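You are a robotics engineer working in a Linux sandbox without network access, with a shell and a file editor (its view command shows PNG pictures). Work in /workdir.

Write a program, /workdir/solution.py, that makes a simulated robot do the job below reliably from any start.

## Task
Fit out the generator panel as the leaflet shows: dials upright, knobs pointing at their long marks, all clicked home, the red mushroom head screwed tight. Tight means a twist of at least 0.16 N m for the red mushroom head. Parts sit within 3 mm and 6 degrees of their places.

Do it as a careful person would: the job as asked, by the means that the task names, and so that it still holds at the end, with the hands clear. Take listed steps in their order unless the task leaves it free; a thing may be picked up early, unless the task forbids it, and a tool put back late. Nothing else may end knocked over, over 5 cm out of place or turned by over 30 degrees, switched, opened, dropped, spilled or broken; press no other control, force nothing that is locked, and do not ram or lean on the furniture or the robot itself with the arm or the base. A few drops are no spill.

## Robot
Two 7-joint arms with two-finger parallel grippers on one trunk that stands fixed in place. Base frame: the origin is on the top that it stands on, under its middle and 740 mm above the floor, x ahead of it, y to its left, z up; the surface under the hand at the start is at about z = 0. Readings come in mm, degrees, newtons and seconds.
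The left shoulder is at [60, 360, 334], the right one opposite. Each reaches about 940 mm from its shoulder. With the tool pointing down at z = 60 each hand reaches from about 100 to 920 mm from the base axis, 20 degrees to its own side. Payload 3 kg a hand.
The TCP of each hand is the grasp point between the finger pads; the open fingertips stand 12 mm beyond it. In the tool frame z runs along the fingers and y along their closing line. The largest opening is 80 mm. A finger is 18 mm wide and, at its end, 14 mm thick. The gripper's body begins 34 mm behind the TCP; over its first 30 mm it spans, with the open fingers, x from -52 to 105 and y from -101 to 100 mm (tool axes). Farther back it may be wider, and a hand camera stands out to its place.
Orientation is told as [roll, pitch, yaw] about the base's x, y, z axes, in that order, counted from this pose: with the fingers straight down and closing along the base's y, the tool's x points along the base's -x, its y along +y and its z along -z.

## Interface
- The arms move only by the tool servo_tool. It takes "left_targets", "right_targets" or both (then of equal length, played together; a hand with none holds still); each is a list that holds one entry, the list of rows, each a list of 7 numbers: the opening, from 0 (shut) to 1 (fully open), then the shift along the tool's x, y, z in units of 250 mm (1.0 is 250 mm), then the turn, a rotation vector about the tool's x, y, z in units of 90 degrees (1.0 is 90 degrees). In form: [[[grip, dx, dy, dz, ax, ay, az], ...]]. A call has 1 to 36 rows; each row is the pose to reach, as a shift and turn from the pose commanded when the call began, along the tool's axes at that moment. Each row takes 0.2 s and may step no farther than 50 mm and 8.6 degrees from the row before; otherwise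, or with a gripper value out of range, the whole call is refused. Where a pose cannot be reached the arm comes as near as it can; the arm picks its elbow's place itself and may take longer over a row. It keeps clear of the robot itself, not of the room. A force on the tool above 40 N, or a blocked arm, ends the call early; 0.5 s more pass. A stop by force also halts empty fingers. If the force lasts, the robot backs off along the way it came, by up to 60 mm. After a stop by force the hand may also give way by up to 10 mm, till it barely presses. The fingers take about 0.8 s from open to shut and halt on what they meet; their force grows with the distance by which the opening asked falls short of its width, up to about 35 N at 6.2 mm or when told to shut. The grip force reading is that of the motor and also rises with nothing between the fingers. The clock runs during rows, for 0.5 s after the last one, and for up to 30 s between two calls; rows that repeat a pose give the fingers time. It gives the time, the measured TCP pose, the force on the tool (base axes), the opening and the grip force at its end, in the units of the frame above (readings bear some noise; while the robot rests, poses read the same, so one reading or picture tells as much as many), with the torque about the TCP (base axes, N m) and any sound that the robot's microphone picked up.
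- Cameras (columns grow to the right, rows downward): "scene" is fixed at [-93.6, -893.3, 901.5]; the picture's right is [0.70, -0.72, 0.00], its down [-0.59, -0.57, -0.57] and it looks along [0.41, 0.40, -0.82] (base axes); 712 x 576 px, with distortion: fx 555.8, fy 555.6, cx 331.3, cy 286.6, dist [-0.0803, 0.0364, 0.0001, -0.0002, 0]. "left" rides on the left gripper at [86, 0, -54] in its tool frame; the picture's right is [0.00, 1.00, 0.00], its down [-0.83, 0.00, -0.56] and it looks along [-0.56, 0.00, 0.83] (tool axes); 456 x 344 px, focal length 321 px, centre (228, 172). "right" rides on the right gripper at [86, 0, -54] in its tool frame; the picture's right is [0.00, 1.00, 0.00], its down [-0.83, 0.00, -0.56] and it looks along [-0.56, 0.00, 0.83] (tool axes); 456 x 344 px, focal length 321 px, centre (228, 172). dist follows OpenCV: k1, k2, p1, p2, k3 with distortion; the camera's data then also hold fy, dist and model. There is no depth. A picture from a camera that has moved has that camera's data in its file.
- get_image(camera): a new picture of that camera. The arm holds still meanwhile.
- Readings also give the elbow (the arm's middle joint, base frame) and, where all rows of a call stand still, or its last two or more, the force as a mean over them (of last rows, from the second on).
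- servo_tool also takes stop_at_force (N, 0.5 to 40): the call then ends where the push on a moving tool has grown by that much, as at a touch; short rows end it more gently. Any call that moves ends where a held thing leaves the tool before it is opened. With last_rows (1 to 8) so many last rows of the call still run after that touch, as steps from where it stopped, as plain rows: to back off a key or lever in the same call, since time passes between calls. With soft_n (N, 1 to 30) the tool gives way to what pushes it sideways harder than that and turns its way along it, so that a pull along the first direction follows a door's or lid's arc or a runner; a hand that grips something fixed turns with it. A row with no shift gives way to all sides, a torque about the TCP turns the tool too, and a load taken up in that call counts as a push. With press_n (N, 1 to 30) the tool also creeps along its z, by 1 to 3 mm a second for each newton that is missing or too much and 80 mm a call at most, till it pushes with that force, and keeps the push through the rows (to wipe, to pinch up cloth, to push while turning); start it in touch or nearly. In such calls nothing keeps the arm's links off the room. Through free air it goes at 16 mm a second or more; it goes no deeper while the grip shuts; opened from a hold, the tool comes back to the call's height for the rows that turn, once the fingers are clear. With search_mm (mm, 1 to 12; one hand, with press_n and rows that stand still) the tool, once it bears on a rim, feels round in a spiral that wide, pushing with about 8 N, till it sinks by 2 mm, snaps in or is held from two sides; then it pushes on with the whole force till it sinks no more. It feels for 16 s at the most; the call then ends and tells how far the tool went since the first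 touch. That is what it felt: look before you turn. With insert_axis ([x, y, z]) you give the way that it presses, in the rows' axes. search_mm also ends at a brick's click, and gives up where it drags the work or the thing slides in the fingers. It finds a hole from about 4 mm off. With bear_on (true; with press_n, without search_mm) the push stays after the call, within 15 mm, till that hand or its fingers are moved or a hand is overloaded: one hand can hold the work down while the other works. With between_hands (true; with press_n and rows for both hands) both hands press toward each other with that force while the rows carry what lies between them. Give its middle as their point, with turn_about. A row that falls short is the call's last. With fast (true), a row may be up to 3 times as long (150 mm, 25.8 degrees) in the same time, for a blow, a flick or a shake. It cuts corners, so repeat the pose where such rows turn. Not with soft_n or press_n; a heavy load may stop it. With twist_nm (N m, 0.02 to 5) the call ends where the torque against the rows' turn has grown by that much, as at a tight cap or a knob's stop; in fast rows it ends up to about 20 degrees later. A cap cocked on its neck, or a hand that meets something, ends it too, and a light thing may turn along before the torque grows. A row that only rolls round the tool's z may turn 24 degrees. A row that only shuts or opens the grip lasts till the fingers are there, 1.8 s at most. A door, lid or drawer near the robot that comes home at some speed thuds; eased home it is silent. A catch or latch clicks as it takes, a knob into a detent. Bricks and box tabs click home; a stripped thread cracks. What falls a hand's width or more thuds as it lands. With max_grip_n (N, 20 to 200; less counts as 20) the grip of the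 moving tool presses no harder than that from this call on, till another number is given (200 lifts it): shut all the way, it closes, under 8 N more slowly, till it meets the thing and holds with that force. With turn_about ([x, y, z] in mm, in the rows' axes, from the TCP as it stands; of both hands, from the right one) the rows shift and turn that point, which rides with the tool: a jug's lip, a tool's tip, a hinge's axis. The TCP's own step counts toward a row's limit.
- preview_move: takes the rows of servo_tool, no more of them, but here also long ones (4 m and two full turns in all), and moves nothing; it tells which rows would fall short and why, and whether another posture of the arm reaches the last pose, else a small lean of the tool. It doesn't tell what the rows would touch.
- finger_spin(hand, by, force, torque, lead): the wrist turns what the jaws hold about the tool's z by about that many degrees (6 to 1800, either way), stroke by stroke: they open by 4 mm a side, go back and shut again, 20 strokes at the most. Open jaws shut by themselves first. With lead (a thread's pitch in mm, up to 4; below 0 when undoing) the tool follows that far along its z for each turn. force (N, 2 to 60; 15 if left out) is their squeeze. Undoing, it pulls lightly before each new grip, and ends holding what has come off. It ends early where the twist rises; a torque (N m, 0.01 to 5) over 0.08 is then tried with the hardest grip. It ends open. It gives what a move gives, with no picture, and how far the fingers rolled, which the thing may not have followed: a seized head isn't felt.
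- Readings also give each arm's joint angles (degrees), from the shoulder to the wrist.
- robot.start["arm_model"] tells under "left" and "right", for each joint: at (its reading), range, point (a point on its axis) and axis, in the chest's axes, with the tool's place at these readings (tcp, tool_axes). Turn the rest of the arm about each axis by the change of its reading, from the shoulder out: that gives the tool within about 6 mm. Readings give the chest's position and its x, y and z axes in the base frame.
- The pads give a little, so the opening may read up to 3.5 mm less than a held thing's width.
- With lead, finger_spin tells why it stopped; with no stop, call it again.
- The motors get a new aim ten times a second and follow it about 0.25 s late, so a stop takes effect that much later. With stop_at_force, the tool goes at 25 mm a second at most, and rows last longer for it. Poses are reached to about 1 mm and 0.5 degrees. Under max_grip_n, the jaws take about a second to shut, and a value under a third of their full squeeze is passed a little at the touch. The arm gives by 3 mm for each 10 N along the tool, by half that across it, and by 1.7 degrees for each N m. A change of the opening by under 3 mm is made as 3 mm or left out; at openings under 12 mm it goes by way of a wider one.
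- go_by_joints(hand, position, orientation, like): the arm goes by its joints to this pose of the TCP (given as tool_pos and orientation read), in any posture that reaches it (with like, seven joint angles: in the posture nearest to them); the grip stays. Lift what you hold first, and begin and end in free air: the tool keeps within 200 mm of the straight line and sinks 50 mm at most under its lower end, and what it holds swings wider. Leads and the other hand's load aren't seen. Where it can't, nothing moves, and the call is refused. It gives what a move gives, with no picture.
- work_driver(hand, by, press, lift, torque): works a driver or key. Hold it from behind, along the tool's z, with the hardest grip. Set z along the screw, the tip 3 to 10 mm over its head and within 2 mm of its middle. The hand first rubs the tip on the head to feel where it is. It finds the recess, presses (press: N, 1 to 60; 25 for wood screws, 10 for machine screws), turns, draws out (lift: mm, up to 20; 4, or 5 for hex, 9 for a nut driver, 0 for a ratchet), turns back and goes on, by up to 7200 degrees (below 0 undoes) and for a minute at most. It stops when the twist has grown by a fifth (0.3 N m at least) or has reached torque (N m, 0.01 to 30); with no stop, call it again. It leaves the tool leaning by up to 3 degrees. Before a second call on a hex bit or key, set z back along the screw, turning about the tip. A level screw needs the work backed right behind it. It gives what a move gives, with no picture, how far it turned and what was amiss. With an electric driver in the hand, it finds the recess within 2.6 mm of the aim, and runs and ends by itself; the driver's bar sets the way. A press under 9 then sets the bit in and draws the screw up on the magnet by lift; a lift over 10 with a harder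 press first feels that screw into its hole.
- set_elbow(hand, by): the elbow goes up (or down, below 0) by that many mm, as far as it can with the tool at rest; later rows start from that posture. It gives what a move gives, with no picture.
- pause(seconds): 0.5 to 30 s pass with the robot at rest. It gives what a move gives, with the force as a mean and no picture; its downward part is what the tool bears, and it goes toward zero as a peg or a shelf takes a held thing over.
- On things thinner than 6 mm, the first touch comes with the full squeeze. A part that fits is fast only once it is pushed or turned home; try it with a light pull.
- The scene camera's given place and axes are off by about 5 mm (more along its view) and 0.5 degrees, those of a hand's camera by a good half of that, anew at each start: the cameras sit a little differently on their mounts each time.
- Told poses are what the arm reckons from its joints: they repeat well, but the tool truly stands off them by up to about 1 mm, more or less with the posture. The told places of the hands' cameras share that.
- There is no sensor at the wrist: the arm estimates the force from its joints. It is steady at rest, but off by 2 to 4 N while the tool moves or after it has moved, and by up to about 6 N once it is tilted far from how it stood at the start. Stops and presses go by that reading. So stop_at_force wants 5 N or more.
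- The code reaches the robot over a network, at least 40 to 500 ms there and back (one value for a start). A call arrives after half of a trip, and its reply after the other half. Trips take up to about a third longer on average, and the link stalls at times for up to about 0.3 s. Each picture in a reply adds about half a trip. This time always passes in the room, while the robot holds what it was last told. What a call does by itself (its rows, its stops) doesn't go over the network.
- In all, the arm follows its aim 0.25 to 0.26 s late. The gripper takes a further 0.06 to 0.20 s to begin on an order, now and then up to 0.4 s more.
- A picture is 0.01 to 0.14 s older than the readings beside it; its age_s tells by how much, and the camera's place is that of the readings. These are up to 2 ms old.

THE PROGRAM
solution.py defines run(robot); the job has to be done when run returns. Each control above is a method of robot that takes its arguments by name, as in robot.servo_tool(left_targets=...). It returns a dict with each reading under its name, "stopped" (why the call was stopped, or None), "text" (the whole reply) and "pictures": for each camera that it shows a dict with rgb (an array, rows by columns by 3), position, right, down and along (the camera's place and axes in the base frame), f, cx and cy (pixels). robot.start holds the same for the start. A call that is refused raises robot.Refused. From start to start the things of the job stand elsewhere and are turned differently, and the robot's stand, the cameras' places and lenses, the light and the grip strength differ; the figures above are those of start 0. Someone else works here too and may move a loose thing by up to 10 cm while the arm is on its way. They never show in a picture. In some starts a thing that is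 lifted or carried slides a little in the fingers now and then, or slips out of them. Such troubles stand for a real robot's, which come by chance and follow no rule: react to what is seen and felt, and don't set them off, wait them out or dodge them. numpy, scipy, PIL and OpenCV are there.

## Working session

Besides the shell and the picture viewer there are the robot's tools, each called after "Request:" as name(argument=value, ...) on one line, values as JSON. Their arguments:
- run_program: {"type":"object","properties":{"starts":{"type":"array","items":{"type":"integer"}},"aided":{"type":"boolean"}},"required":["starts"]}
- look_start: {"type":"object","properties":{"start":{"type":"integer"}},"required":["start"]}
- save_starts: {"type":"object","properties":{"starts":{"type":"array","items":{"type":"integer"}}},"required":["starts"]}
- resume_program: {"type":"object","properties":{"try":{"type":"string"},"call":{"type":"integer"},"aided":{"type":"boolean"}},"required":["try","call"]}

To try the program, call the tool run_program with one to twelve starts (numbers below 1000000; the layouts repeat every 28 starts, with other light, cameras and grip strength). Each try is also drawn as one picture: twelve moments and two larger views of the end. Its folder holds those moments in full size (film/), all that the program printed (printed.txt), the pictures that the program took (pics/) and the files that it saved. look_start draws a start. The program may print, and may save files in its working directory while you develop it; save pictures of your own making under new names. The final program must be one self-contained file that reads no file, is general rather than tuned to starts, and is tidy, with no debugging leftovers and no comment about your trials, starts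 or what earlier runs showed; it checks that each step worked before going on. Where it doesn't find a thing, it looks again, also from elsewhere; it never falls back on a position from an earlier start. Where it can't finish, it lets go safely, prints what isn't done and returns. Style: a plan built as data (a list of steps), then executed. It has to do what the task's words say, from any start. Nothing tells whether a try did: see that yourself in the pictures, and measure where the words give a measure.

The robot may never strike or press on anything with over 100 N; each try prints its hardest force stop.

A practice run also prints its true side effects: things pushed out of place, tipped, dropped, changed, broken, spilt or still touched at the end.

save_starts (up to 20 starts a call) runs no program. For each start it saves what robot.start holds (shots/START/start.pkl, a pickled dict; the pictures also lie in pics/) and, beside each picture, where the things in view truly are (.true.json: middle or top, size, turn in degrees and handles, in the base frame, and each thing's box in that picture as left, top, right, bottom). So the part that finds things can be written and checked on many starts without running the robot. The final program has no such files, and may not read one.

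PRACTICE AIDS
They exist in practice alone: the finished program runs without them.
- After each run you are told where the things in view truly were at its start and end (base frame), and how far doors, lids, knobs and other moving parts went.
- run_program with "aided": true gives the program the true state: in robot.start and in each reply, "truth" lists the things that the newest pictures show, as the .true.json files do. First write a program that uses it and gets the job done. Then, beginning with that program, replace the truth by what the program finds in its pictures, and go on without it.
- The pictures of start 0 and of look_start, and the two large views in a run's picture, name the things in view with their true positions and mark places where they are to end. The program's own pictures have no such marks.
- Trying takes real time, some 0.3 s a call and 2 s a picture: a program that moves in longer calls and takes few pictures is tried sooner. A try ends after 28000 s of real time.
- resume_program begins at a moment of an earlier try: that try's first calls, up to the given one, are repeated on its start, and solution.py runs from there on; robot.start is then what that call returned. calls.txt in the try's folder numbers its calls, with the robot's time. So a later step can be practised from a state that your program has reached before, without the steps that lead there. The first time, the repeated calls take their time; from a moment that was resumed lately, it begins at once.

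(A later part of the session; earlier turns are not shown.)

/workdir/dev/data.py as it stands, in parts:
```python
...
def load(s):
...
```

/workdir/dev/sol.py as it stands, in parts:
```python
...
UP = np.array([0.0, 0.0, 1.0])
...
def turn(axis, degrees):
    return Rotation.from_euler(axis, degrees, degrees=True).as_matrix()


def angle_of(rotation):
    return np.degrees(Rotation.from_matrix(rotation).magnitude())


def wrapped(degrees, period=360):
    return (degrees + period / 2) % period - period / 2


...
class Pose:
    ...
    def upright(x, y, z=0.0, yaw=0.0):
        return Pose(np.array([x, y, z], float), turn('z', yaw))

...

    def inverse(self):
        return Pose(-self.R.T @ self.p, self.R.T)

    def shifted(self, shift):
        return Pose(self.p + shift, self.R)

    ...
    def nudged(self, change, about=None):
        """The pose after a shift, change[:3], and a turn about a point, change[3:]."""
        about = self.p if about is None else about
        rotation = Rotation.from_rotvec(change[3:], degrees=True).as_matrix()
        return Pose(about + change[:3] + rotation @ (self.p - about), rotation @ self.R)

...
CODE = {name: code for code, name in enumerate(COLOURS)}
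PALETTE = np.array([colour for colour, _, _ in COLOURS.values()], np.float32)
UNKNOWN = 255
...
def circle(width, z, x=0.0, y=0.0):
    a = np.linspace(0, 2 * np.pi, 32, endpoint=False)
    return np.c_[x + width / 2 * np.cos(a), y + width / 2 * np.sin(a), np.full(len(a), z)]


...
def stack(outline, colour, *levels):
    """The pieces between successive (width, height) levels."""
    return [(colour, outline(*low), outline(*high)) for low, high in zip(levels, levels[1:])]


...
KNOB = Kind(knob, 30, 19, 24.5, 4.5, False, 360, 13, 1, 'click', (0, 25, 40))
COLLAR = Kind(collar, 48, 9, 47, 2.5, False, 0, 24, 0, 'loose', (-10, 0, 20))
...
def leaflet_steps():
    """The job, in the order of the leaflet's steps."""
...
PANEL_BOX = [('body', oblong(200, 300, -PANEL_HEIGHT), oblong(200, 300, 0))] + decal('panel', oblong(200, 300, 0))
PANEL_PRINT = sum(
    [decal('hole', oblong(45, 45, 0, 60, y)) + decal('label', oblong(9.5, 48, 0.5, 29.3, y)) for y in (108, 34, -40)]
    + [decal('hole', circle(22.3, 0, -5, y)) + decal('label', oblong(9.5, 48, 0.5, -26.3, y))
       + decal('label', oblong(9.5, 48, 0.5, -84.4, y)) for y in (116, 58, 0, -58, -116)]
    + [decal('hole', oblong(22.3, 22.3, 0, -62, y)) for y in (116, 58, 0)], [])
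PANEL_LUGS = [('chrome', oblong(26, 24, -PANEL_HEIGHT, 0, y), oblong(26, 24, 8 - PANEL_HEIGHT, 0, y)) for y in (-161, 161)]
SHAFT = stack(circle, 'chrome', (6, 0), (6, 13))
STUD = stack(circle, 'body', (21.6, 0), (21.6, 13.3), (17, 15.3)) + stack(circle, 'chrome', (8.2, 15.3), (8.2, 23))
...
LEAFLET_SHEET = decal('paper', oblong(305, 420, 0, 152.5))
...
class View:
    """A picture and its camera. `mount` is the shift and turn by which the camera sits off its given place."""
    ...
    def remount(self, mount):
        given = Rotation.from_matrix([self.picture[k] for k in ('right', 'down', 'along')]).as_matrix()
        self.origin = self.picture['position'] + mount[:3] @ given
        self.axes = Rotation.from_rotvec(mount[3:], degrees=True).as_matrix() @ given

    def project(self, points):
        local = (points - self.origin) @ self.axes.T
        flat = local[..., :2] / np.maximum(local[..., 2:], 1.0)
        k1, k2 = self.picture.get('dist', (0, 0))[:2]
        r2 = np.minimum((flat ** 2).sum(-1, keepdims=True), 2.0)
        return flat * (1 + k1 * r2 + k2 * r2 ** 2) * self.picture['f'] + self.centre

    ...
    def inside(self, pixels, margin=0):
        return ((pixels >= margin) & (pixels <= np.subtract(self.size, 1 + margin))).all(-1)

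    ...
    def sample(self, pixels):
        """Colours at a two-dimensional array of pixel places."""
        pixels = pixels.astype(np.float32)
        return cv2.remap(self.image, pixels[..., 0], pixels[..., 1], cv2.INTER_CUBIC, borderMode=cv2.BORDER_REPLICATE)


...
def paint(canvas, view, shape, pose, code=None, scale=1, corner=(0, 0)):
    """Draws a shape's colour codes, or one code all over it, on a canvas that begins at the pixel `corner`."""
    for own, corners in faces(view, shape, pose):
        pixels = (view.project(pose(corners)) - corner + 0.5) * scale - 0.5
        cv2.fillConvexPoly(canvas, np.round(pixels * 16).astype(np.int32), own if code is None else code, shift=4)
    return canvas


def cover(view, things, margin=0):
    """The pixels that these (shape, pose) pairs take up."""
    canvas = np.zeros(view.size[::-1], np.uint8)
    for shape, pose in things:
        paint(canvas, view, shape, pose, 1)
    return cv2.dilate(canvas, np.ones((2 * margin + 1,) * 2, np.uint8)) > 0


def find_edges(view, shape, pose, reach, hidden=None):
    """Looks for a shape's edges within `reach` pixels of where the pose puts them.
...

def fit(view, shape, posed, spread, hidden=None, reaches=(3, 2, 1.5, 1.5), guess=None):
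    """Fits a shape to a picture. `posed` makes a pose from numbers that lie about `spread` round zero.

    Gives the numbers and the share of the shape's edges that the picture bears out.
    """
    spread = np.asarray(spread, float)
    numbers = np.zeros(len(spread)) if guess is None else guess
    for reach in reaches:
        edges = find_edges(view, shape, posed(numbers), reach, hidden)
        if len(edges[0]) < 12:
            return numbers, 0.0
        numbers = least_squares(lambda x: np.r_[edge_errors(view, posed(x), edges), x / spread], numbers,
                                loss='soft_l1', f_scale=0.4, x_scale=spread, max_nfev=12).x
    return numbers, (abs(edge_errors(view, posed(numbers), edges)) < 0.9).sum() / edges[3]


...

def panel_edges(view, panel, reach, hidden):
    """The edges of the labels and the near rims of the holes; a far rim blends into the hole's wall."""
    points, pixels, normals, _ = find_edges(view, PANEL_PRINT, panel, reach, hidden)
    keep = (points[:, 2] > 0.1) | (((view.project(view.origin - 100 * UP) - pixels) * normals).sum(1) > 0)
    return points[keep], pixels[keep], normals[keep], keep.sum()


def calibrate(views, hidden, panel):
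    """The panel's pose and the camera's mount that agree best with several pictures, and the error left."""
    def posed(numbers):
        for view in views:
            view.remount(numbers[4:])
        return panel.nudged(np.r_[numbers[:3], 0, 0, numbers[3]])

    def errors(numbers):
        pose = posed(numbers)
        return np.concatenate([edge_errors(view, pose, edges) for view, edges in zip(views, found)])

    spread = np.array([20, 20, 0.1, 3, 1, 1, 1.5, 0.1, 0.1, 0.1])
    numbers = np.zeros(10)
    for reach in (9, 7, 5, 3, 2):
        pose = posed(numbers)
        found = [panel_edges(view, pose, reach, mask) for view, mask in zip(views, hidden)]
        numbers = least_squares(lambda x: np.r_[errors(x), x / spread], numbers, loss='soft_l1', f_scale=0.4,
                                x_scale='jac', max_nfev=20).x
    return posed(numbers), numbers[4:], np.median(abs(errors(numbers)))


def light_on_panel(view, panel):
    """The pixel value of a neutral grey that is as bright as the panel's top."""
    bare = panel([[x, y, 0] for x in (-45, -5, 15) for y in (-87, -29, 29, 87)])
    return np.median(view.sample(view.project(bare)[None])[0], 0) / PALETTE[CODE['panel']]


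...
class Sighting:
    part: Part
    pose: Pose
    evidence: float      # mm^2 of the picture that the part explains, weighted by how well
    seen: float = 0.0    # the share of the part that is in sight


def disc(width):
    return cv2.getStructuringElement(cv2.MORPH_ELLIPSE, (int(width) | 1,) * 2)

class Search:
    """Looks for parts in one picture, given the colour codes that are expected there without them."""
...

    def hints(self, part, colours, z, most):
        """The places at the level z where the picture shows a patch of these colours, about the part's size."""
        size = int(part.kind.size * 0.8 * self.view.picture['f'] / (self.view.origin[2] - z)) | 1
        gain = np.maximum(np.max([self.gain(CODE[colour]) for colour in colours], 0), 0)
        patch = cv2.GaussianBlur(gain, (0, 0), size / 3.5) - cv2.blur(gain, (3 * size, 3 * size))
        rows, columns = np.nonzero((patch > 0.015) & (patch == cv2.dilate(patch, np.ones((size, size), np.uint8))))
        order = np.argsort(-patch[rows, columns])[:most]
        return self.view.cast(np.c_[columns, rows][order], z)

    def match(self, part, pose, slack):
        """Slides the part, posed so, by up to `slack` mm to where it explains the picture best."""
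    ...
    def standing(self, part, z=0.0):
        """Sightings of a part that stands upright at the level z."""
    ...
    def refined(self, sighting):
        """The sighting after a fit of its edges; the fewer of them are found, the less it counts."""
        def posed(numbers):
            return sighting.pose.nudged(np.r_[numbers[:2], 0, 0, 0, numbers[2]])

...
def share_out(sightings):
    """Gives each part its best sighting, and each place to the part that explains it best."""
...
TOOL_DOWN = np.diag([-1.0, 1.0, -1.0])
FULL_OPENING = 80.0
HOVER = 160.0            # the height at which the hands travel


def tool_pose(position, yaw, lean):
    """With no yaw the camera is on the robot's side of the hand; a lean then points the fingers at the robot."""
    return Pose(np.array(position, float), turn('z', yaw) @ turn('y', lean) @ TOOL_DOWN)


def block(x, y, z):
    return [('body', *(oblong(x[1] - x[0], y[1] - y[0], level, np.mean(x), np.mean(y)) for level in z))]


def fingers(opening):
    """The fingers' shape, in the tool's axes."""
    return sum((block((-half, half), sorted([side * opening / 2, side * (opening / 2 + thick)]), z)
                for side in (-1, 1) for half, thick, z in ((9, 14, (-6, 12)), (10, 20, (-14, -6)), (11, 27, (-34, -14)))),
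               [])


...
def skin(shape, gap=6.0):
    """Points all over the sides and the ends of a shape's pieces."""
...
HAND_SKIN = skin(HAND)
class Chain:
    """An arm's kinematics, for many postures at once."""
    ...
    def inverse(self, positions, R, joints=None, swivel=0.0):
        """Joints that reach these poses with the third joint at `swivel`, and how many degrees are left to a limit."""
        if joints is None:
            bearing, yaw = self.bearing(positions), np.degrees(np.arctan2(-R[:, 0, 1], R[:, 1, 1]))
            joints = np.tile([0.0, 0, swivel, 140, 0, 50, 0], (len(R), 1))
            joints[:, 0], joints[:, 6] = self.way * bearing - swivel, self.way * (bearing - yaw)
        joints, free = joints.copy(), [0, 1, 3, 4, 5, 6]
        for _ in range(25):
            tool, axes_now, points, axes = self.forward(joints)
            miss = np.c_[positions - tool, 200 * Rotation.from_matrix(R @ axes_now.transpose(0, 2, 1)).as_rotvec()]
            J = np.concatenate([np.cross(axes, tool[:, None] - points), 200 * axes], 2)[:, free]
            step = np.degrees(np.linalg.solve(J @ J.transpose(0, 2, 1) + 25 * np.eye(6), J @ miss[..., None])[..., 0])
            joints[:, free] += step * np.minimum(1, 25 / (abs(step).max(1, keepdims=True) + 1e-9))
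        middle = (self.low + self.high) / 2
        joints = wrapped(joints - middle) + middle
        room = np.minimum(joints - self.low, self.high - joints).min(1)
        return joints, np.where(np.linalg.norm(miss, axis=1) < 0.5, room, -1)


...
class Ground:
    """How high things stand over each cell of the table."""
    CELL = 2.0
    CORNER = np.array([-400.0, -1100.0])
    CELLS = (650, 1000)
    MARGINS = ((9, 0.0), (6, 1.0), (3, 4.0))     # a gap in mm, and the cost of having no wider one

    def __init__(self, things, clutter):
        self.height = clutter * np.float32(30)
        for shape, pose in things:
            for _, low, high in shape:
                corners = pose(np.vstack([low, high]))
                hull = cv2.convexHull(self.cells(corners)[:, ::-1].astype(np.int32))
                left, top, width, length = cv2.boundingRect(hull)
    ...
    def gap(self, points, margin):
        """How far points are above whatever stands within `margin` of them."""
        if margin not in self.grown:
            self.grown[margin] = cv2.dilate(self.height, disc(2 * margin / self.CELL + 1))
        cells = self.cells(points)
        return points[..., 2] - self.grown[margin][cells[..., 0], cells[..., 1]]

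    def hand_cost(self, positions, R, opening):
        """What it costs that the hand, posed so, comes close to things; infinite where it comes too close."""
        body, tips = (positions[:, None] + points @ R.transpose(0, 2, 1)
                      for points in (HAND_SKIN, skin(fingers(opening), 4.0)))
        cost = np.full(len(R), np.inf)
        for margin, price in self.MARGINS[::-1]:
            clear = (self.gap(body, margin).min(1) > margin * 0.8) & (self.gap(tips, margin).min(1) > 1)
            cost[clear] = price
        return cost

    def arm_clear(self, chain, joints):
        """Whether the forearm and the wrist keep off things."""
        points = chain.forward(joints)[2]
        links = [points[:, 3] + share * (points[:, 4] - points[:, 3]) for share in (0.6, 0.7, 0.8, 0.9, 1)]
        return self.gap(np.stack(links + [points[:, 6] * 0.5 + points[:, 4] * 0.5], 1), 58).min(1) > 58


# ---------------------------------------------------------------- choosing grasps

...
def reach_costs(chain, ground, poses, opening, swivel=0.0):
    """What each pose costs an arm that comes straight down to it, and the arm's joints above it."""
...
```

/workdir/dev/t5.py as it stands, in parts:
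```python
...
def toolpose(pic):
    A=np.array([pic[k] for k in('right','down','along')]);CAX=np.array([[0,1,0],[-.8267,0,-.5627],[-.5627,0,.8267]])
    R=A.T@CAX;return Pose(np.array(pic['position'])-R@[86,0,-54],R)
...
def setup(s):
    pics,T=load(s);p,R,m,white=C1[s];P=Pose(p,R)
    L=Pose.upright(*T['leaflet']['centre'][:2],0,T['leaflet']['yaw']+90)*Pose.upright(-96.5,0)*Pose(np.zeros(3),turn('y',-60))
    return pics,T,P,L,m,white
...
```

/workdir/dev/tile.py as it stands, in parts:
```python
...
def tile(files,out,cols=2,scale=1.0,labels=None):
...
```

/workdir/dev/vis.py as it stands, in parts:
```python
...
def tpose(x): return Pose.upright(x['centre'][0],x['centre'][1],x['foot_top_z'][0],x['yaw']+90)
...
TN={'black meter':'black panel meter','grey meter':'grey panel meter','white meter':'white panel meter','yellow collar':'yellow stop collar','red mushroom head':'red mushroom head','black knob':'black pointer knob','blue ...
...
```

View /workdir/view/a.png

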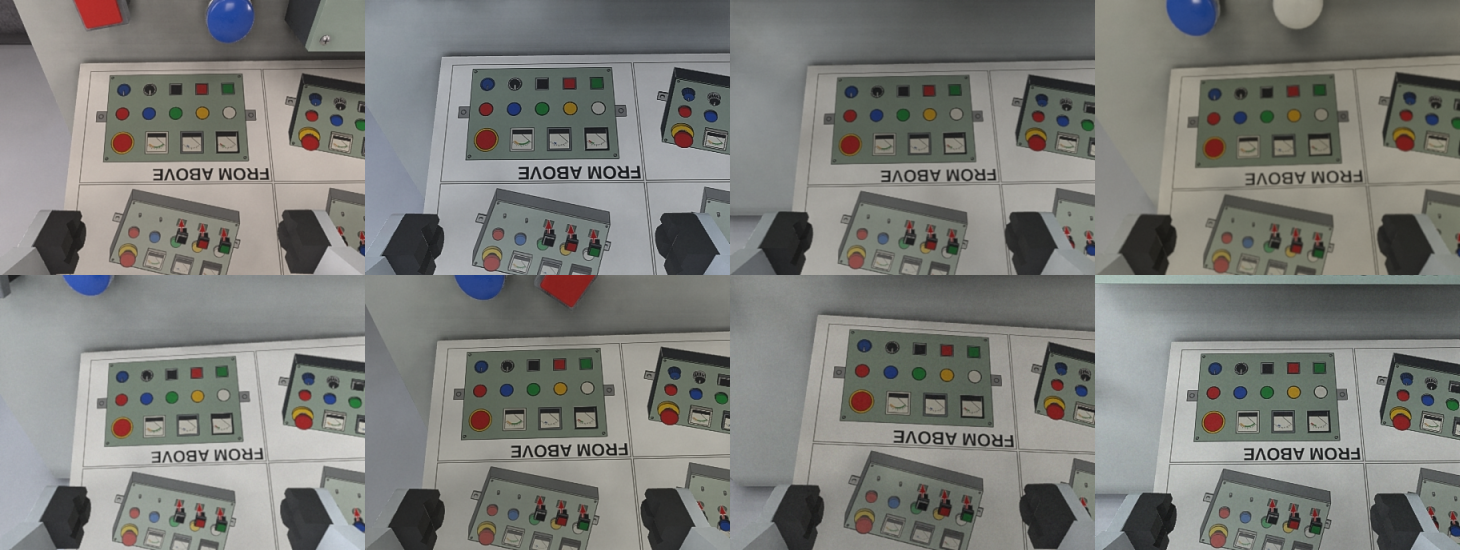

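```bash
cd /workdir
python3 - <<'E'
s=open('src/40_reach.py').read()
s=s.replace('''def tool_pose(position, yaw, lean):
    """With no yaw the camera is on the robot's side of the hand; a lean then points the fingers at the robot."""
    return Pose(np.array(position, float), turn('z', yaw) @ turn('y', lean) @ TOOL_DOWN)
''','''def tool_pose(position, yaw, lean, roll=0.0):
    """With no yaw the camera is on the robot's side of the hand; a lean then points the fingers at the robot."""
    return Pose(np.array(position, float), turn('ZXY', (yaw, roll, lean)) @ TOOL_DOWN)
''')
s=s.replace("HOVER = 160.0            # the height at which the hands travel\n","HOVER = 160.0            # the height at which the hands travel\nAPPROACH = 55.0          # the last stretch to a grasp, which is straight down\nCAMERA = Pose(np.array([86.0, 0, -54]), turn('y', -34.2))     # in the tool's axes, looking along its z\n")
i=s.index('    def inverse(self');j=s.index("        for _ in range(25):")
s=s[:i]+'''    def above(self, positions):
        """Where the hand hovers over these positions: near its base it has to draw back as it rises."""
        outward = (positions - self.base) * [1, 1, 0]
        distance = np.linalg.norm(outward, axis=-1, keepdims=True)
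        raised = positions + UP * np.maximum(HOVER - positions[..., 2:], 0)
        return raised + outward / distance * 0.4 * np.maximum(260 - distance, 0)

    def inverse(self, positions, R, joints=None):
        """Joints that reach these poses with the elbow up, and how many degrees they leave to the nearest limit."""
        if joints is None:
            bearing, yaw = self.bearing(positions), np.degrees(np.arctan2(-R[:, 0, 1], R[:, 1, 1]))
            joints = np.tile([0.0, 0, 0, 140, 0, 50, 0], (len(R), 1))
            joints[:, 0], joints[:, 6] = self.way * bearing, self.way * (bearing - yaw)
        joints, free = joints.copy(), [0, 1, 3, 4, 5, 6]
'''+s[j:]
s=s.replace("        for _ in range(25):\n            tool, axes_now","        for _ in range(20):\n            tool, axes_now")
s=s.replace("    CORNER = np.array([-400.0, -1100.0])\n    CELLS = (650, 1000)","    CORNER = np.array([-200.0, -950.0])\n    CELLS = (500, 750)")
i=s.index('    def hand_cost');j=s.index('    def arm_clear')
s=s[:i]+'''    def hand_cost(self, positions, R, opening):
        """What it costs that the hand, posed so, comes close to things; infinite where it comes too close."""
        cost, clear = np.full(len(R), np.inf), np.arange(len(R))
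        tips = skin(fingers(opening), 4.0)
        for margin, price in self.MARGINS:
            for points, least in ((HAND_SKIN[::9], margin * 0.8), (tips, 1), (HAND_SKIN, margin * 0.8)):
                placed = positions[clear, None] + points @ R[clear].transpose(0, 2, 1)
                clear = clear[self.gap(placed, margin).min(1) > least]
            cost[clear] = price
        return cost

'''+s[j:]
s=s.replace("((9, 0.0), (6, 1.0), (3, 4.0))","((3, 4.0), (6, 1.0), (9, 0.0))")
i=s.index('# ---------------------------------------------------------------- choosing grasps')
s=s[:i]+'''def reach_costs(chain, ground, poses, opening):
    """What each pose costs an arm that comes down to it from above; infinite where it cannot."""
    positions, R = np.array([pose.p for pose in poses]), np.array([pose.R for pose in poses])
    cost = np.concatenate([ground.hand_cost(positions[k:k + 500], R[k:k + 500], opening) for k in range(0, len(R), 500)])
    clear = np.isfinite(cost)
    if clear.any():
        positions, R = positions[clear], R[clear]
        hover = chain.above(positions)
        joints, room = chain.inverse(positions, R)
        fine, twist = ground.arm_clear(chain, joints), abs(joints[:, 4])
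        for level in (np.minimum(positions + APPROACH * UP, np.maximum(positions, hover)) * UP + positions * [1, 1, 0], hover):
            joints, more_room = chain.inverse(level, R, joints)
            room, twist = np.minimum(room, more_room), np.maximum(twist, abs(joints[:, 4]))
        cost[clear] += np.where(fine & (room > 1), (twist / 40) ** 2 + 4 / np.maximum(room, 1), np.inf)
    return cost
'''
s=s.replace("        for level in (np.minimum(positions + APPROACH * UP, np.maximum(positions, hover)) * UP + positions * [1, 1, 0], hover):","        for level in (positions + UP * np.clip(HOVER - positions[:, 2:], 0, APPROACH), hover):")
open('src/40_reach.py','w').write(s)

s=open('src/30_vision.py').read()
s=s.replace("def fit(view, shape, posed, spread, hidden=None, reaches=(3, 2, 1.5, 1.5), guess=None):","def fit(view, shape, posed, spread, hidden=None, reaches=(3, 2, 1.5, 1.5), guess=None, finder=find_edges):")
s=s.replace("edges = find_edges(view, shape, posed(numbers), reach, hidden)","edges = finder(view, shape, posed(numbers), reach, hidden)")
open('src/30_vision.py','w').write(s)

s=open('src/35_find.py').read()
s=s.replace('''def panel_edges(view, panel, reach, hidden):''','''def panel_edges(view, shape, panel, reach, hidden):''').replace('''    points, pixels, normals, _ = find_edges(view, PANEL_PRINT, panel, reach, hidden)
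''','''    points, pixels, normals, sought = find_edges(view, shape, panel, reach, hidden)
''').replace("    return points[keep], pixels[keep], normals[keep], keep.sum()","    return points[keep], pixels[keep], normals[keep], sought - (~keep).sum()")
s=s.replace("panel_edges(view, pose, reach, mask)","panel_edges(view, PANEL_PRINT, pose, reach, mask)")
s=s.replace("def calibrate(views, hidden, panel):","def calibrate(views, hidden, panel, doubt):")
s=s.replace('''        return panel.nudged(np.r_[numbers[:3], 0, 0, numbers[3]])''','''        return panel.nudged(np.r_[numbers[:2], 0, 0, 0, numbers[2]])''').replace("view.remount(numbers[4:])","view.remount(numbers[3:])").replace("return posed(numbers), numbers[4:], np.median","return posed(numbers), numbers[3:], np.median")
s=s.replace("    spread = np.array([20, 20, 0.1, 3, 1, 1, 1.5, 0.1, 0.1, 0.1])\n    numbers = np.zeros(10)","    spread = np.array([doubt, doubt, doubt / 7, 1, 1, 1.5, 0.1, 0.1, 0.1])\n    numbers = np.zeros(9)")
s=s.replace('''    bare = panel([[x, y, 0] for x in (-45, -5, 15) for y in (-87, -29, 29, 87)])
    return np.median(view.sample(view.project(bare)[None])[0], 0) / PALETTE[CODE['panel']]''','''    bare = view.project(panel([[x, y, 0] for x in (-45, -5, 15) for y in (-87, -29, 29, 87)]))
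    return np.median(view.sample(bare[None, view.inside(bare)])[0], 0) / PALETTE[CODE['panel']]''')
s=s.replace('''    def hints(self''','''    def rule_out(self, things):
        """Hides what these (shape, pose) pairs explain from all further searches."""
        self.hidden = self.hidden | cover(self.view, things, int(3 * self.scale))
        self.gains = {}

    def hints(self''')
open('src/35_find.py','w').write(s)
E
cat > src/50_arm.py <<'E'


# ---------------------------------------------------------------- moving an arm

class Trouble(Exception):
    """Something did not go as planned."""


class Arm:
    """One arm with its hand and camera. `readings` holds the robot's latest reply, which the arms share."""

    def __init__(self, robot, side, readings):
        self.robot, self.side, self.readings = robot, side, readings
        self.chain = Chain(robot.start, side)
        self.asked = min(self.opening, FULL_OPENING)
        self.mount, self.white, self.calibrated = np.zeros(6), 160.0, False
        self.part, self.held = None, None     # what the hand holds, and its pose in the tool's axes

    @property
    def pose(self):
        R = turn('xyz', self.readings[self.side + '_orientation']) @ TOOL_DOWN
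        return Pose(np.array(self.readings[self.side + '_tool_pos'], float), R)

    @property
    def opening(self):
        return self.readings[self.side + '_gripper_width']

    @property
    def joints(self):
        return np.array(self.readings[self.side + '_joint angles'], float)

    def call(self, control, **arguments):
        try:
            reply = getattr(self.robot, control)(**arguments)
        except self.robot.Refused as refusal:
            raise Trouble(f'{control} was refused: {refusal}') from None
        self.readings.update(reply)
        return reply

    def rows(self, pose, step):
        change = self.pose.inverse() * pose
        rotation = Rotation.from_matrix(change.R).as_rotvec(degrees=True)
        count = int(np.clip(np.ceil(max(np.linalg.norm(change.p) / step, np.linalg.norm(rotation) / 6)), 1, 34))
        return [[float(number) for number in (self.asked / FULL_OPENING, *change.p * share / 250, *rotation * share / 90)]
                for share in np.arange(1, count + 1) / count]

    def move(self, pose, step=25.0, rest=1, **options):
        """Moves the tool along a straight line, `step` mm a row."""
        rows = self.rows(pose, step)
        return self.call('servo_tool', **{self.side + '_targets': [rows + rows[-1:] * rest]}, **options)

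    def off(self, pose):
        """How far the tool is from a pose, in mm and degrees."""
        return np.linalg.norm(self.pose.p - pose.p), angle_of(self.pose.R.T @ pose.R)

    def arrive(self, pose, **options):
        """Moves through what should be free air."""
        reply = self.move(pose, **options)
        distance, angle = self.off(pose)
        if reply['stopped'] or distance > 4 or angle > 3:
            raise Trouble(f'the {self.side} hand stopped {distance:.0f} mm short: {reply["stopped"]}')

    def settle(self, pose):
        """Takes out the last tenths of a millimetre."""
        for _ in range(3):
            distance, angle = self.off(pose)
            if distance > 0.25 or angle > 0.3:
                self.move(pose)

    def can_reach(self, pose):
        return 'every row is in reach' in self.call('preview_move', **{self.side + '_targets': [self.rows(pose, 25)]})['text']

    def joints_for(self, pose):
        joints, room = self.chain.inverse(pose.p[None], pose.R[None])
        if room[0] < 0:
            raise Trouble(f'the {self.side} arm cannot reach {pose.p.round()}')
        return joints[0]

    def swing(self, pose):
        """Goes to a pose by the joints, which keeps the arm in the posture that was planned."""
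        reply = self.call('go_by_joints', hand=self.side, position=pose.p.tolist(), like=self.joints_for(pose).tolist(),
                          orientation=Rotation.from_matrix(pose.R @ TOOL_DOWN).as_euler('xyz', degrees=True).tolist())
        distance, angle = self.off(pose)
        if reply['stopped'] or distance > 6 or angle > 4:
            raise Trouble(f'the {self.side} arm stopped {distance:.0f} mm short: {reply["stopped"]}')

    def rise(self):
        """Straight up from among the things, then on to the travelling height."""
        if self.pose.p[2] < HOVER - 10:
            hover = Pose(self.chain.above(self.pose.p), self.pose.R)
            self.move(self.pose.shifted(UP * min(APPROACH, HOVER - self.pose.p[2])), step=14, rest=0)
            self.move(hover, rest=0)

    def set_opening(self, opening):
        if abs(opening - self.asked) > 1:
            self.asked = min(opening, FULL_OPENING)
            self.move(self.pose, rest=0)

    def holds(self, part):
        return -4 < self.opening - part.kind.width < 4

    def look(self):
        return View(self.call('get_image', camera=self.side)['pictures'][self.side], self.mount, self.white)
E
cat > src/55_scene.py <<'E'


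# ---------------------------------------------------------------- what is known of the table

ARM_FOOT = stack(circle, 'body', (180, 0), (130, 140), (130, 400))
ARM_KEEP_OUT = stack(circle, 'body', (200, 0), (200, 146)) + stack(circle, 'body', (130, 146), (130, 420))
MAST = stack(circle, 'body', (130, 0), (130, 900))
LEAFLET_STAND = sum((block((x, 200), (-213, 213), (0, min(266, (x + 5) * 1.73))) for x in range(-3, 156, 4)), [])


class Scene:
    def __init__(self, parts, arms):
        self.parts, self.arms = parts, arms
        self.panel = self.leaflet = None
        self.bare = np.zeros(Ground.CELLS, bool)        # seen as bare table
        self.clutter = np.zeros(Ground.CELLS, bool)     # seen under something that is not part of the job
        self.table = []                                 # points that are sure to be on the table

    def home(self, part, panel=None):
        """The pose in which a part is to end."""
        return (panel or self.panel) * Pose.upright(*part.place, part.kind.home)

    def loose(self):
        held = [arm.part for arm in self.arms]
        return [part for part in self.parts if not part.mounted and part not in held]

    def placed(self, parts):
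        return [(part.shape, part.pose) for part in parts if part.pose is not None]

    def on_panel(self, without=None):
        """The stud, the shafts and what has been mounted, but for the place of one part."""
        posts = [(SHAFT if part.kind is KNOB else STUD, self.panel * Pose.upright(*part.place)) for part in self.parts
                 if part.kind in (KNOB, COLLAR) and (without is None or part.place != without.place)]
        return posts + self.placed(part for part in self.parts if part.mounted and part is not without)

    def ground(self, without=None, ignoring=()):
        """What the hands have to keep clear of while they handle one part."""
        things = [(ARM_KEEP_OUT, Pose.upright(*arm.chain.base)) for arm in self.arms] + [(MAST, Pose.upright(0, 0))]
        if self.panel is not None:
            things += [(PANEL_BOX + PANEL_LUGS, self.panel)] + self.on_panel(without)
        if self.leaflet is not None:
            things.append((LEAFLET_STAND, Pose.upright(*self.leaflet.p, self.leaflet.yaw)))
        things += self.placed(part for part in self.loose() if part is not without and part not in ignoring)
        return Ground(things, self.clutter & ~self.bare)

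    def in_the_way(self, view, arm):
        """The pixels where the hand, its load, or what stands on the panel may hide the panel's top."""
        things = [(fingers(arm.opening), arm.pose)] + self.on_panel()
        return cover(view, things + ([(arm.part.shape, arm.pose * arm.held)] if arm.part else []), 5)

    def search(self, view, arm):
        """Prepares a search for the loose parts in a picture."""
        expected = paint(np.zeros(view.size[::-1], np.uint8), view, PANEL_LUGS, self.panel, UNKNOWN)
        paint(expected, view, PANEL_BOX, self.panel)
        paint(expected, view, PANEL_BOX[1:], self.panel, UNKNOWN)
        others = [(ARM_FOOT[:1], Pose.upright(*each.chain.base)) for each in self.arms]
        others += [(stack(circle, 'body', (130, 0), (130, 120)), Pose.upright(0, 0)), (LEAFLET_SHEET, self.leaflet)]
        expected[cover(view, others, 3) | self.in_the_way(view, arm)] = UNKNOWN
        return Search(view, expected)

    def chart(self, search):
        """Notes where a picture shows bare table, and where clutter."""
        pixels = search.view.project(Ground.middles()).astype(np.float32)
        for cells, shown in ((self.bare, search.bare), (self.clutter, search.clutter)):
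            cells |= cv2.remap(shown.astype(np.uint8), pixels[..., 0], pixels[..., 1], cv2.INTER_NEAREST) > 0

    def review(self, search):
        """Brings the loose parts' poses up to date from one picture; gives the parts that it shows."""
        known = [search.refined(search.match(part, part.pose, 5)) for part in self.loose() if part.pose is not None]
        known = [sighting for sighting in known if sighting.seen > 0.6 and sighting.convinces(0.5)]
        search.rule_out((sighting.part.shape, sighting.pose) for sighting in known)
        others = [part for part in self.loose() if part not in [sighting.part for sighting in known]]
        moved = [sighting for part in others for sighting in search.standing(part)
                 if sighting.seen > 0.9 and sighting.convinces(1.2)]
        shown = known + share_out(moved)
        for sighting in shown:
            if sighting.seen > 0.8:
                sighting.part.pose = sighting.pose
        return [sighting.part for sighting in shown]

    def free_spots(self, part, count):
        """Bare places on the table, well clear of everything, where the right arm grasps at ease."""
        hull = cv2.convexHull(Ground.cells(np.array(self.table))[:, ::-1].astype(np.int32))
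        free = (cv2.fillConvexPoly(np.zeros(Ground.CELLS, np.uint8), hull, 1) > 0) & (self.ground(part).height == 0)
        room = cv2.distanceTransform(free.astype(np.uint8), cv2.DIST_L2, 5) * Ground.CELL - part.kind.size / 2
        seen = cv2.blur(self.bare.astype(np.float32), (25, 25))
        middles = Ground.middles()
        distance = np.linalg.norm(middles - self.arms[0].chain.base, axis=2)
        merit = np.where((room > 15) & (seen > 0.8), np.minimum(room, 80) - 0.5 * abs(distance - 380), -np.inf)
        spots = []
        while len(spots) < count and np.isfinite(merit.max()):
            spots.append(middles[np.unravel_index(merit.argmax(), merit.shape)])
            merit[np.linalg.norm(middles - spots[-1], axis=2) < 60] = -np.inf
        return spots


# ---------------------------------------------------------------- choosing grasps

YAW_STEP = 7.5
YAWS = np.arange(0, 360, YAW_STEP)
LEANS = np.arange(-25.0, 60.1, 5)
FINGER_ROOM = 9.0        # by how much the fingers open wider than a part
RELAY_COST = {'right': 9.0, 'left': 11.0}


def grasp(kind, yaw, lean, roll=0.0, lift=0.0):
    """The tool's pose in the axes of an upright part."""
    lowest = 12 * np.cos(np.radians(lean)) + 9 * abs(np.sin(np.radians(lean)))
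    return tool_pose([0, 0, kind.finger_tips + lowest + lift + abs(roll) / 4], yaw, lean, roll)


def grasp_costs(arm, ground, kind, pose, any_yaw=False, **variant):
    """The costs of all grasps of a part at this pose, by yaw and lean."""
    usable = np.flatnonzero((YAWS % 90 == 0) | any_yaw | (not kind.square))
    poses = [pose * grasp(kind, YAWS[k], lean, **variant) for k in usable for lean in LEANS]
    cost = np.full((len(YAWS), len(LEANS)), np.inf)
    cost[usable] = (reach_costs(arm.chain, ground, poses, kind.width + FINGER_ROOM)
                    + arm.failure_costs(poses)).reshape(len(usable), -1)
    return cost


def alike(kind):
    """The turns about its axis that leave a part looking the same."""
    return np.arange(0, 360, kind.symmetry or YAW_STEP)


def mounting_costs(scene, ground, part):
    """What it costs to mount a part with each grasp, turned as suits that grasp best."""
    least, best, most = part.kind.leans
    cost = grasp_costs(scene.arms[0], ground, part.kind, scene.home(part))
    cost = np.min([np.roll(cost, int(round(yaw / YAW_STEP)), 0) for yaw in alike(part.kind)], 0)
    return cost + np.where((LEANS >= least) & (LEANS <= most), ((LEANS - best) / 12) ** 2, np.inf)


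def awkwardness(scene, part, spot, yaws):
    """How ill a part, set down at a spot with these yaws, stands for the right arm to mount it from there."""
    chain, home = scene.arms[0].chain, scene.home(part)
    ideal = home.yaw + chain.bearing(spot) - chain.bearing(home.p)
    return (wrapped(yaws - ideal, 90 if part.kind.square else part.kind.symmetry or 1) / 25) ** 2


def choose_grasp(scene, part, ignoring=(), relay=False):
    """The cheapest way to take a part: (cost, arm, grasp, whether it can be mounted from that grasp)."""
    ground, kind = scene.ground(part, ignoring), part.kind
    choices = []

    def consider(cost, arm, direct, **variant):
        k, j = np.unravel_index(cost.argmin(), cost.shape)
        choices.append((cost[k, j], arm, grasp(kind, YAWS[k], LEANS[j], **variant), direct))

    right = scene.arms[0]
    if not relay:
        consider(grasp_costs(right, ground, kind, part.pose) + mounting_costs(scene, ground, part), right, True)
    for arm in scene.arms:
        if min((choice[0] for choice in choices), default=np.inf) > RELAY_COST[arm.side]:
            putting = np.full((len(YAWS), len(LEANS)), np.inf)
            for spot in scene.free_spots(part, 2):
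                there = grasp_costs(arm, ground, kind, Pose.upright(*spot), any_yaw=True)
                for k, extra in enumerate(awkwardness(scene, part, spot, YAWS)):
                    putting = np.minimum(putting, np.roll(there, -k, 0) + min(extra, 8))
            putting += RELAY_COST[arm.side] + (LEANS / 35) ** 2
            for roll, lift in ((0, 0), (0, 3), (12, 0), (-12, 0), (12, 3), (-12, 3)):
                extra = abs(roll) / 5 + lift / 3
                if min((choice[0] for choice in choices), default=np.inf) > putting.min() + extra:
                    consider(grasp_costs(arm, ground, kind, part.pose, roll=roll, lift=lift) + putting + extra,
                             arm, False, roll=roll, lift=lift)
    return min(choices, key=lambda choice: choice[0], default=(np.inf, None, None, False))
E
python3 - <<'E'
s=open('/workdir/src/50_arm.py').read()
s=s.replace("        self.part, self.held = None, None     # what the hand holds, and its pose in the tool's axes\n","        self.part, self.held = None, None     # what the hand holds, and its pose in the tool's axes\n        self.failures = []                    # tool poses that the arm did not get to\n")
s=s.replace("    def joints_for(self",'''    def failure_costs(self, poses):
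        cost = np.zeros(len(poses))
        for failure in self.failures:
            near = np.linalg.norm([pose.p - failure.p for pose in poses], axis=1) < 20
            turned = Rotation.from_matrix([failure.R.T @ pose.R for pose in poses]).magnitude()
            cost += 12 * near * np.exp(-(np.degrees(turned) / 15) ** 2)
        return cost

    def joints_for(self''')
open('/workdir/src/50_arm.py','w').write(s)
s=open('/workdir/src/35_find.py').read()
s=s.replace('''    seen: float = 0.0    # the share of the part that is in sight
''','''    seen: float = 0.0    # the share of the part that is in sight

    def convinces(self, strictness):
        return self.evidence > 0.06 * strictness * self.seen * self.part.kind.size ** 2
''')
open('/workdir/src/35_find.py','w').write(s)
E
cat > dev/p3.py <<'E'
from t5 import *
class Rob:
    def __init__(s,st): s.start=st
def scene_of(s):
    pics,T,P,L,m,white=setup(s);st=pickle.load(open(f'../shots/{s}/start.pkl','rb'))
    rd=dict(st);arms=[Arm(Rob(st),k,rd) for k in('right','left')];sc=Scene(leaflet_steps(),arms)
    sc.panel=Pose.upright(330,round((P.p[1]+50)/100)*100-50,50);sc.leaflet=L;a=arms[0]
    for k in range(6):
        v=View(pics[f's{k}'],m,white);tp=toolpose(v.picture);rd['right_tool_pos']=tp.p;rd['right_orientation']=Rotation.from_matrix(tp.R@TOOL_DOWN).as_euler('xyz',degrees=True)
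        sc.chart(sc.search(v,a))
    for p in sc.parts: p.pose=tpose(T[TN[p.name]])
    sc.table=[p.pose.p for p in sc.parts]+[a.chain.base for a in arms]+list(sc.panel(PANEL_BOX[0][1]))
    return sc
def desc(pose):
    y,r,l=Rotation.from_matrix(pose.R@TOOL_DOWN).as_euler('ZXY',degrees=True);return 'y%.0f l%.0f r%.0f z%.0f'%(y,l,r,pose.p[2])
if __name__=='__main__':
  ims=[]
  for s in map(int,sys.argv[1:]):
    sc=scene_of(s);t=time.time();msg=[]
    g=sc.ground();im=np.dstack([sc.bare*90,np.minimum(g.height*4,255),(sc.clutter&~sc.bare)*200]).astype(np.uint8)
    for x in sc.free_spots(sc.parts[0],4): cv2.circle(im,tuple(map(int,Ground.cells(x)[::-1])),5,(255,255,255),-1)
    cv2.imwrite(f'/tmp/map{s}.png',im[::-1,::-1][70:420,120:])
    for p in sc.parts:
        c,arm,G,d=choose_grasp(sc,p)
        if not d or c>7: msg.append('   %s (%.0f,%.0f) %.1f %s %s %s'%(p.name,*p.pose.p[:2],c,arm and arm.side,G and desc(p.pose*G),'direct' if d else ''))
        p.pose=sc.home(p);p.mounted=True
    print(s,'%.0fs'%(time.time()-t),*msg,flush=True)
E
./build.sh dev/sol.py; cd dev; export OMP_NUM_THREADS=1; (python3 p3.py $(seq 0 13) > /tmp/a.txt &  python3 p3.py $(seq 14 27) > /tmp/b.txt; wait); cat /tmp/a.txt /tmp/b.txt; python3 tile.py ../view/a.png 3 1 /tmp/map{0,1,4,12,16,22}.png
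```

```text
0 11s    black knob (298,-246) 7.1 right y67 l40 r0 z19 direct    blue knob (183,-294) 19.4 left y-168 l-25 r12 z25 
1 18s    yellow lamp (176,-455) inf right y14 l-25 r0 z41 direct    black button (178,-509) 13.4 right y-53 l40 r12 z44     blue knob (116,-229) 13.8 right y25 l50 r0 z19 
2 12s    black meter (163,-199) 11.3 left y-157 l0 r0 z44     blue knob (159,-266) 22.3 right y71 l50 r12 z22 
3 11s    black knob (185,-216) 11.4 left y-175 l5 r-0 z17 
4 15s    black button (178,-452) 17.2 right y-82 l55 r12 z47     black knob (200,-208) 11.3 left y176 l5 r0 z17 
5 11s    yellow lamp (201,-490) 14.8 right y-17 l30 r12 z44     black knob (168,-232) 13.6 left y-163 l0 r12 z20 
6 13s    black button (143,-488) 12.3 right y-98 l50 r0 z41     black knob (167,-239) 13.6 left y-147 l-5 r12 z20 
7 10s    blue knob (170,-253) 11.8 left y-171 l-15 r0 z18 
8 10s    black knob (184,-264) 11.5 left y-175 l-10 r0 z18 
9 11s    black meter (120,-93) 12.1 left y160 l-20 r0 z47     red lamp (165,-502) 7.4 right y-41 l35 r0 z41 direct    black knob (194,-246) 12.3 left y-177 l5 r0 z17     blue knob (205,-135) 7.9 right y-29 l30 r0 z19 direct
10 8s
11 11s    black meter (117,-239) 12.2 right y53 l55 r0 z47     black knob (320,-241) 11.1 left y-80 l0 r0 z17     blue knob (219,-216) 7.7 right y35 l40 r0 z19 direct
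12 12s    black meter (166,-263) 13.5 right y4 l55 r-0 z47     black knob (307,-225) 11.2 left y-102 l0 r0 z16     blue knob (177,-341) inf right y6 l-25 r0 z19 direct
13 11s    black knob (296,-212) 11.1 left y-123 l0 r0 z16     blue knob (191,-219) 8.3 right y-17 l40 r0 z19 direct
14 12s    black knob (191,-238) 11.3 left y-174 l5 r0 z17 
15 11s    black meter (178,-217) 11.3 left y-168 l0 r0 z44 
16 15s    black button (209,-423) 16.3 left y27 l25 r0 z41     black knob (197,-111) 13.0 left y180 l5 r0 z17     blue knob (190,-58) 8.9 right y-14 l30 r0 z19 direct
17 15s    black meter (152,-249) 13.5 right y86 l55 r0 z47     yellow lamp (195,-542) 7.5 right y-14 l25 r-0 z41 direct    blue knob (243,-230) 11.1 left y140 l0 r0 z16 
18 12s    black knob (186,-262) 14.7 left y-141 l-5 r12 z20 
19 10s    black meter (180,-209) 11.3 left y-176 l0 r0 z44     black knob (290,-225) 10.6 right y38 l40 r0 z19 direct
20 12s    black button (137,-495) 12.8 right y-110 l55 r0 z41     blue knob (105,-195) 14.2 right y26 l50 r0 z19 
21 13s    black meter (137,-192) 11.5 right y98 l45 r0 z47     black knob (191,-297) 17.6 left y-168 l-15 r12 z24     blue knob (284,-264) 12.3 left y-81 l-5 r0 z17 
22 11s    black meter (132,-200) 11.3 right y62 l40 r0 z47     black knob (287,-223) 10.6 right y40 l40 r0 z19 direct    blue knob (183,-294) inf right y-24 l-25 r0 z19 direct
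23 11s    black meter (168,-183) 11.2 left y-74 l0 r0 z45     green button (481,-619) 9.4 right y26 l0 r0 z38 
24 8s    black knob (296,-245) 10.8 right y55 l40 r0 z19 direct
25 9s    blue knob (115,-215) 10.3 right y52 l40 r0 z19 direct
26 11s    yellow lamp (168,-446) 15.7 right y-65 l55 r12 z44     black knob (193,-256) 13.8 left y-179 l5 r12 z20 
27 9s    black knob (182,-275) 13.4 left y179 l-15 r0 z18 
```

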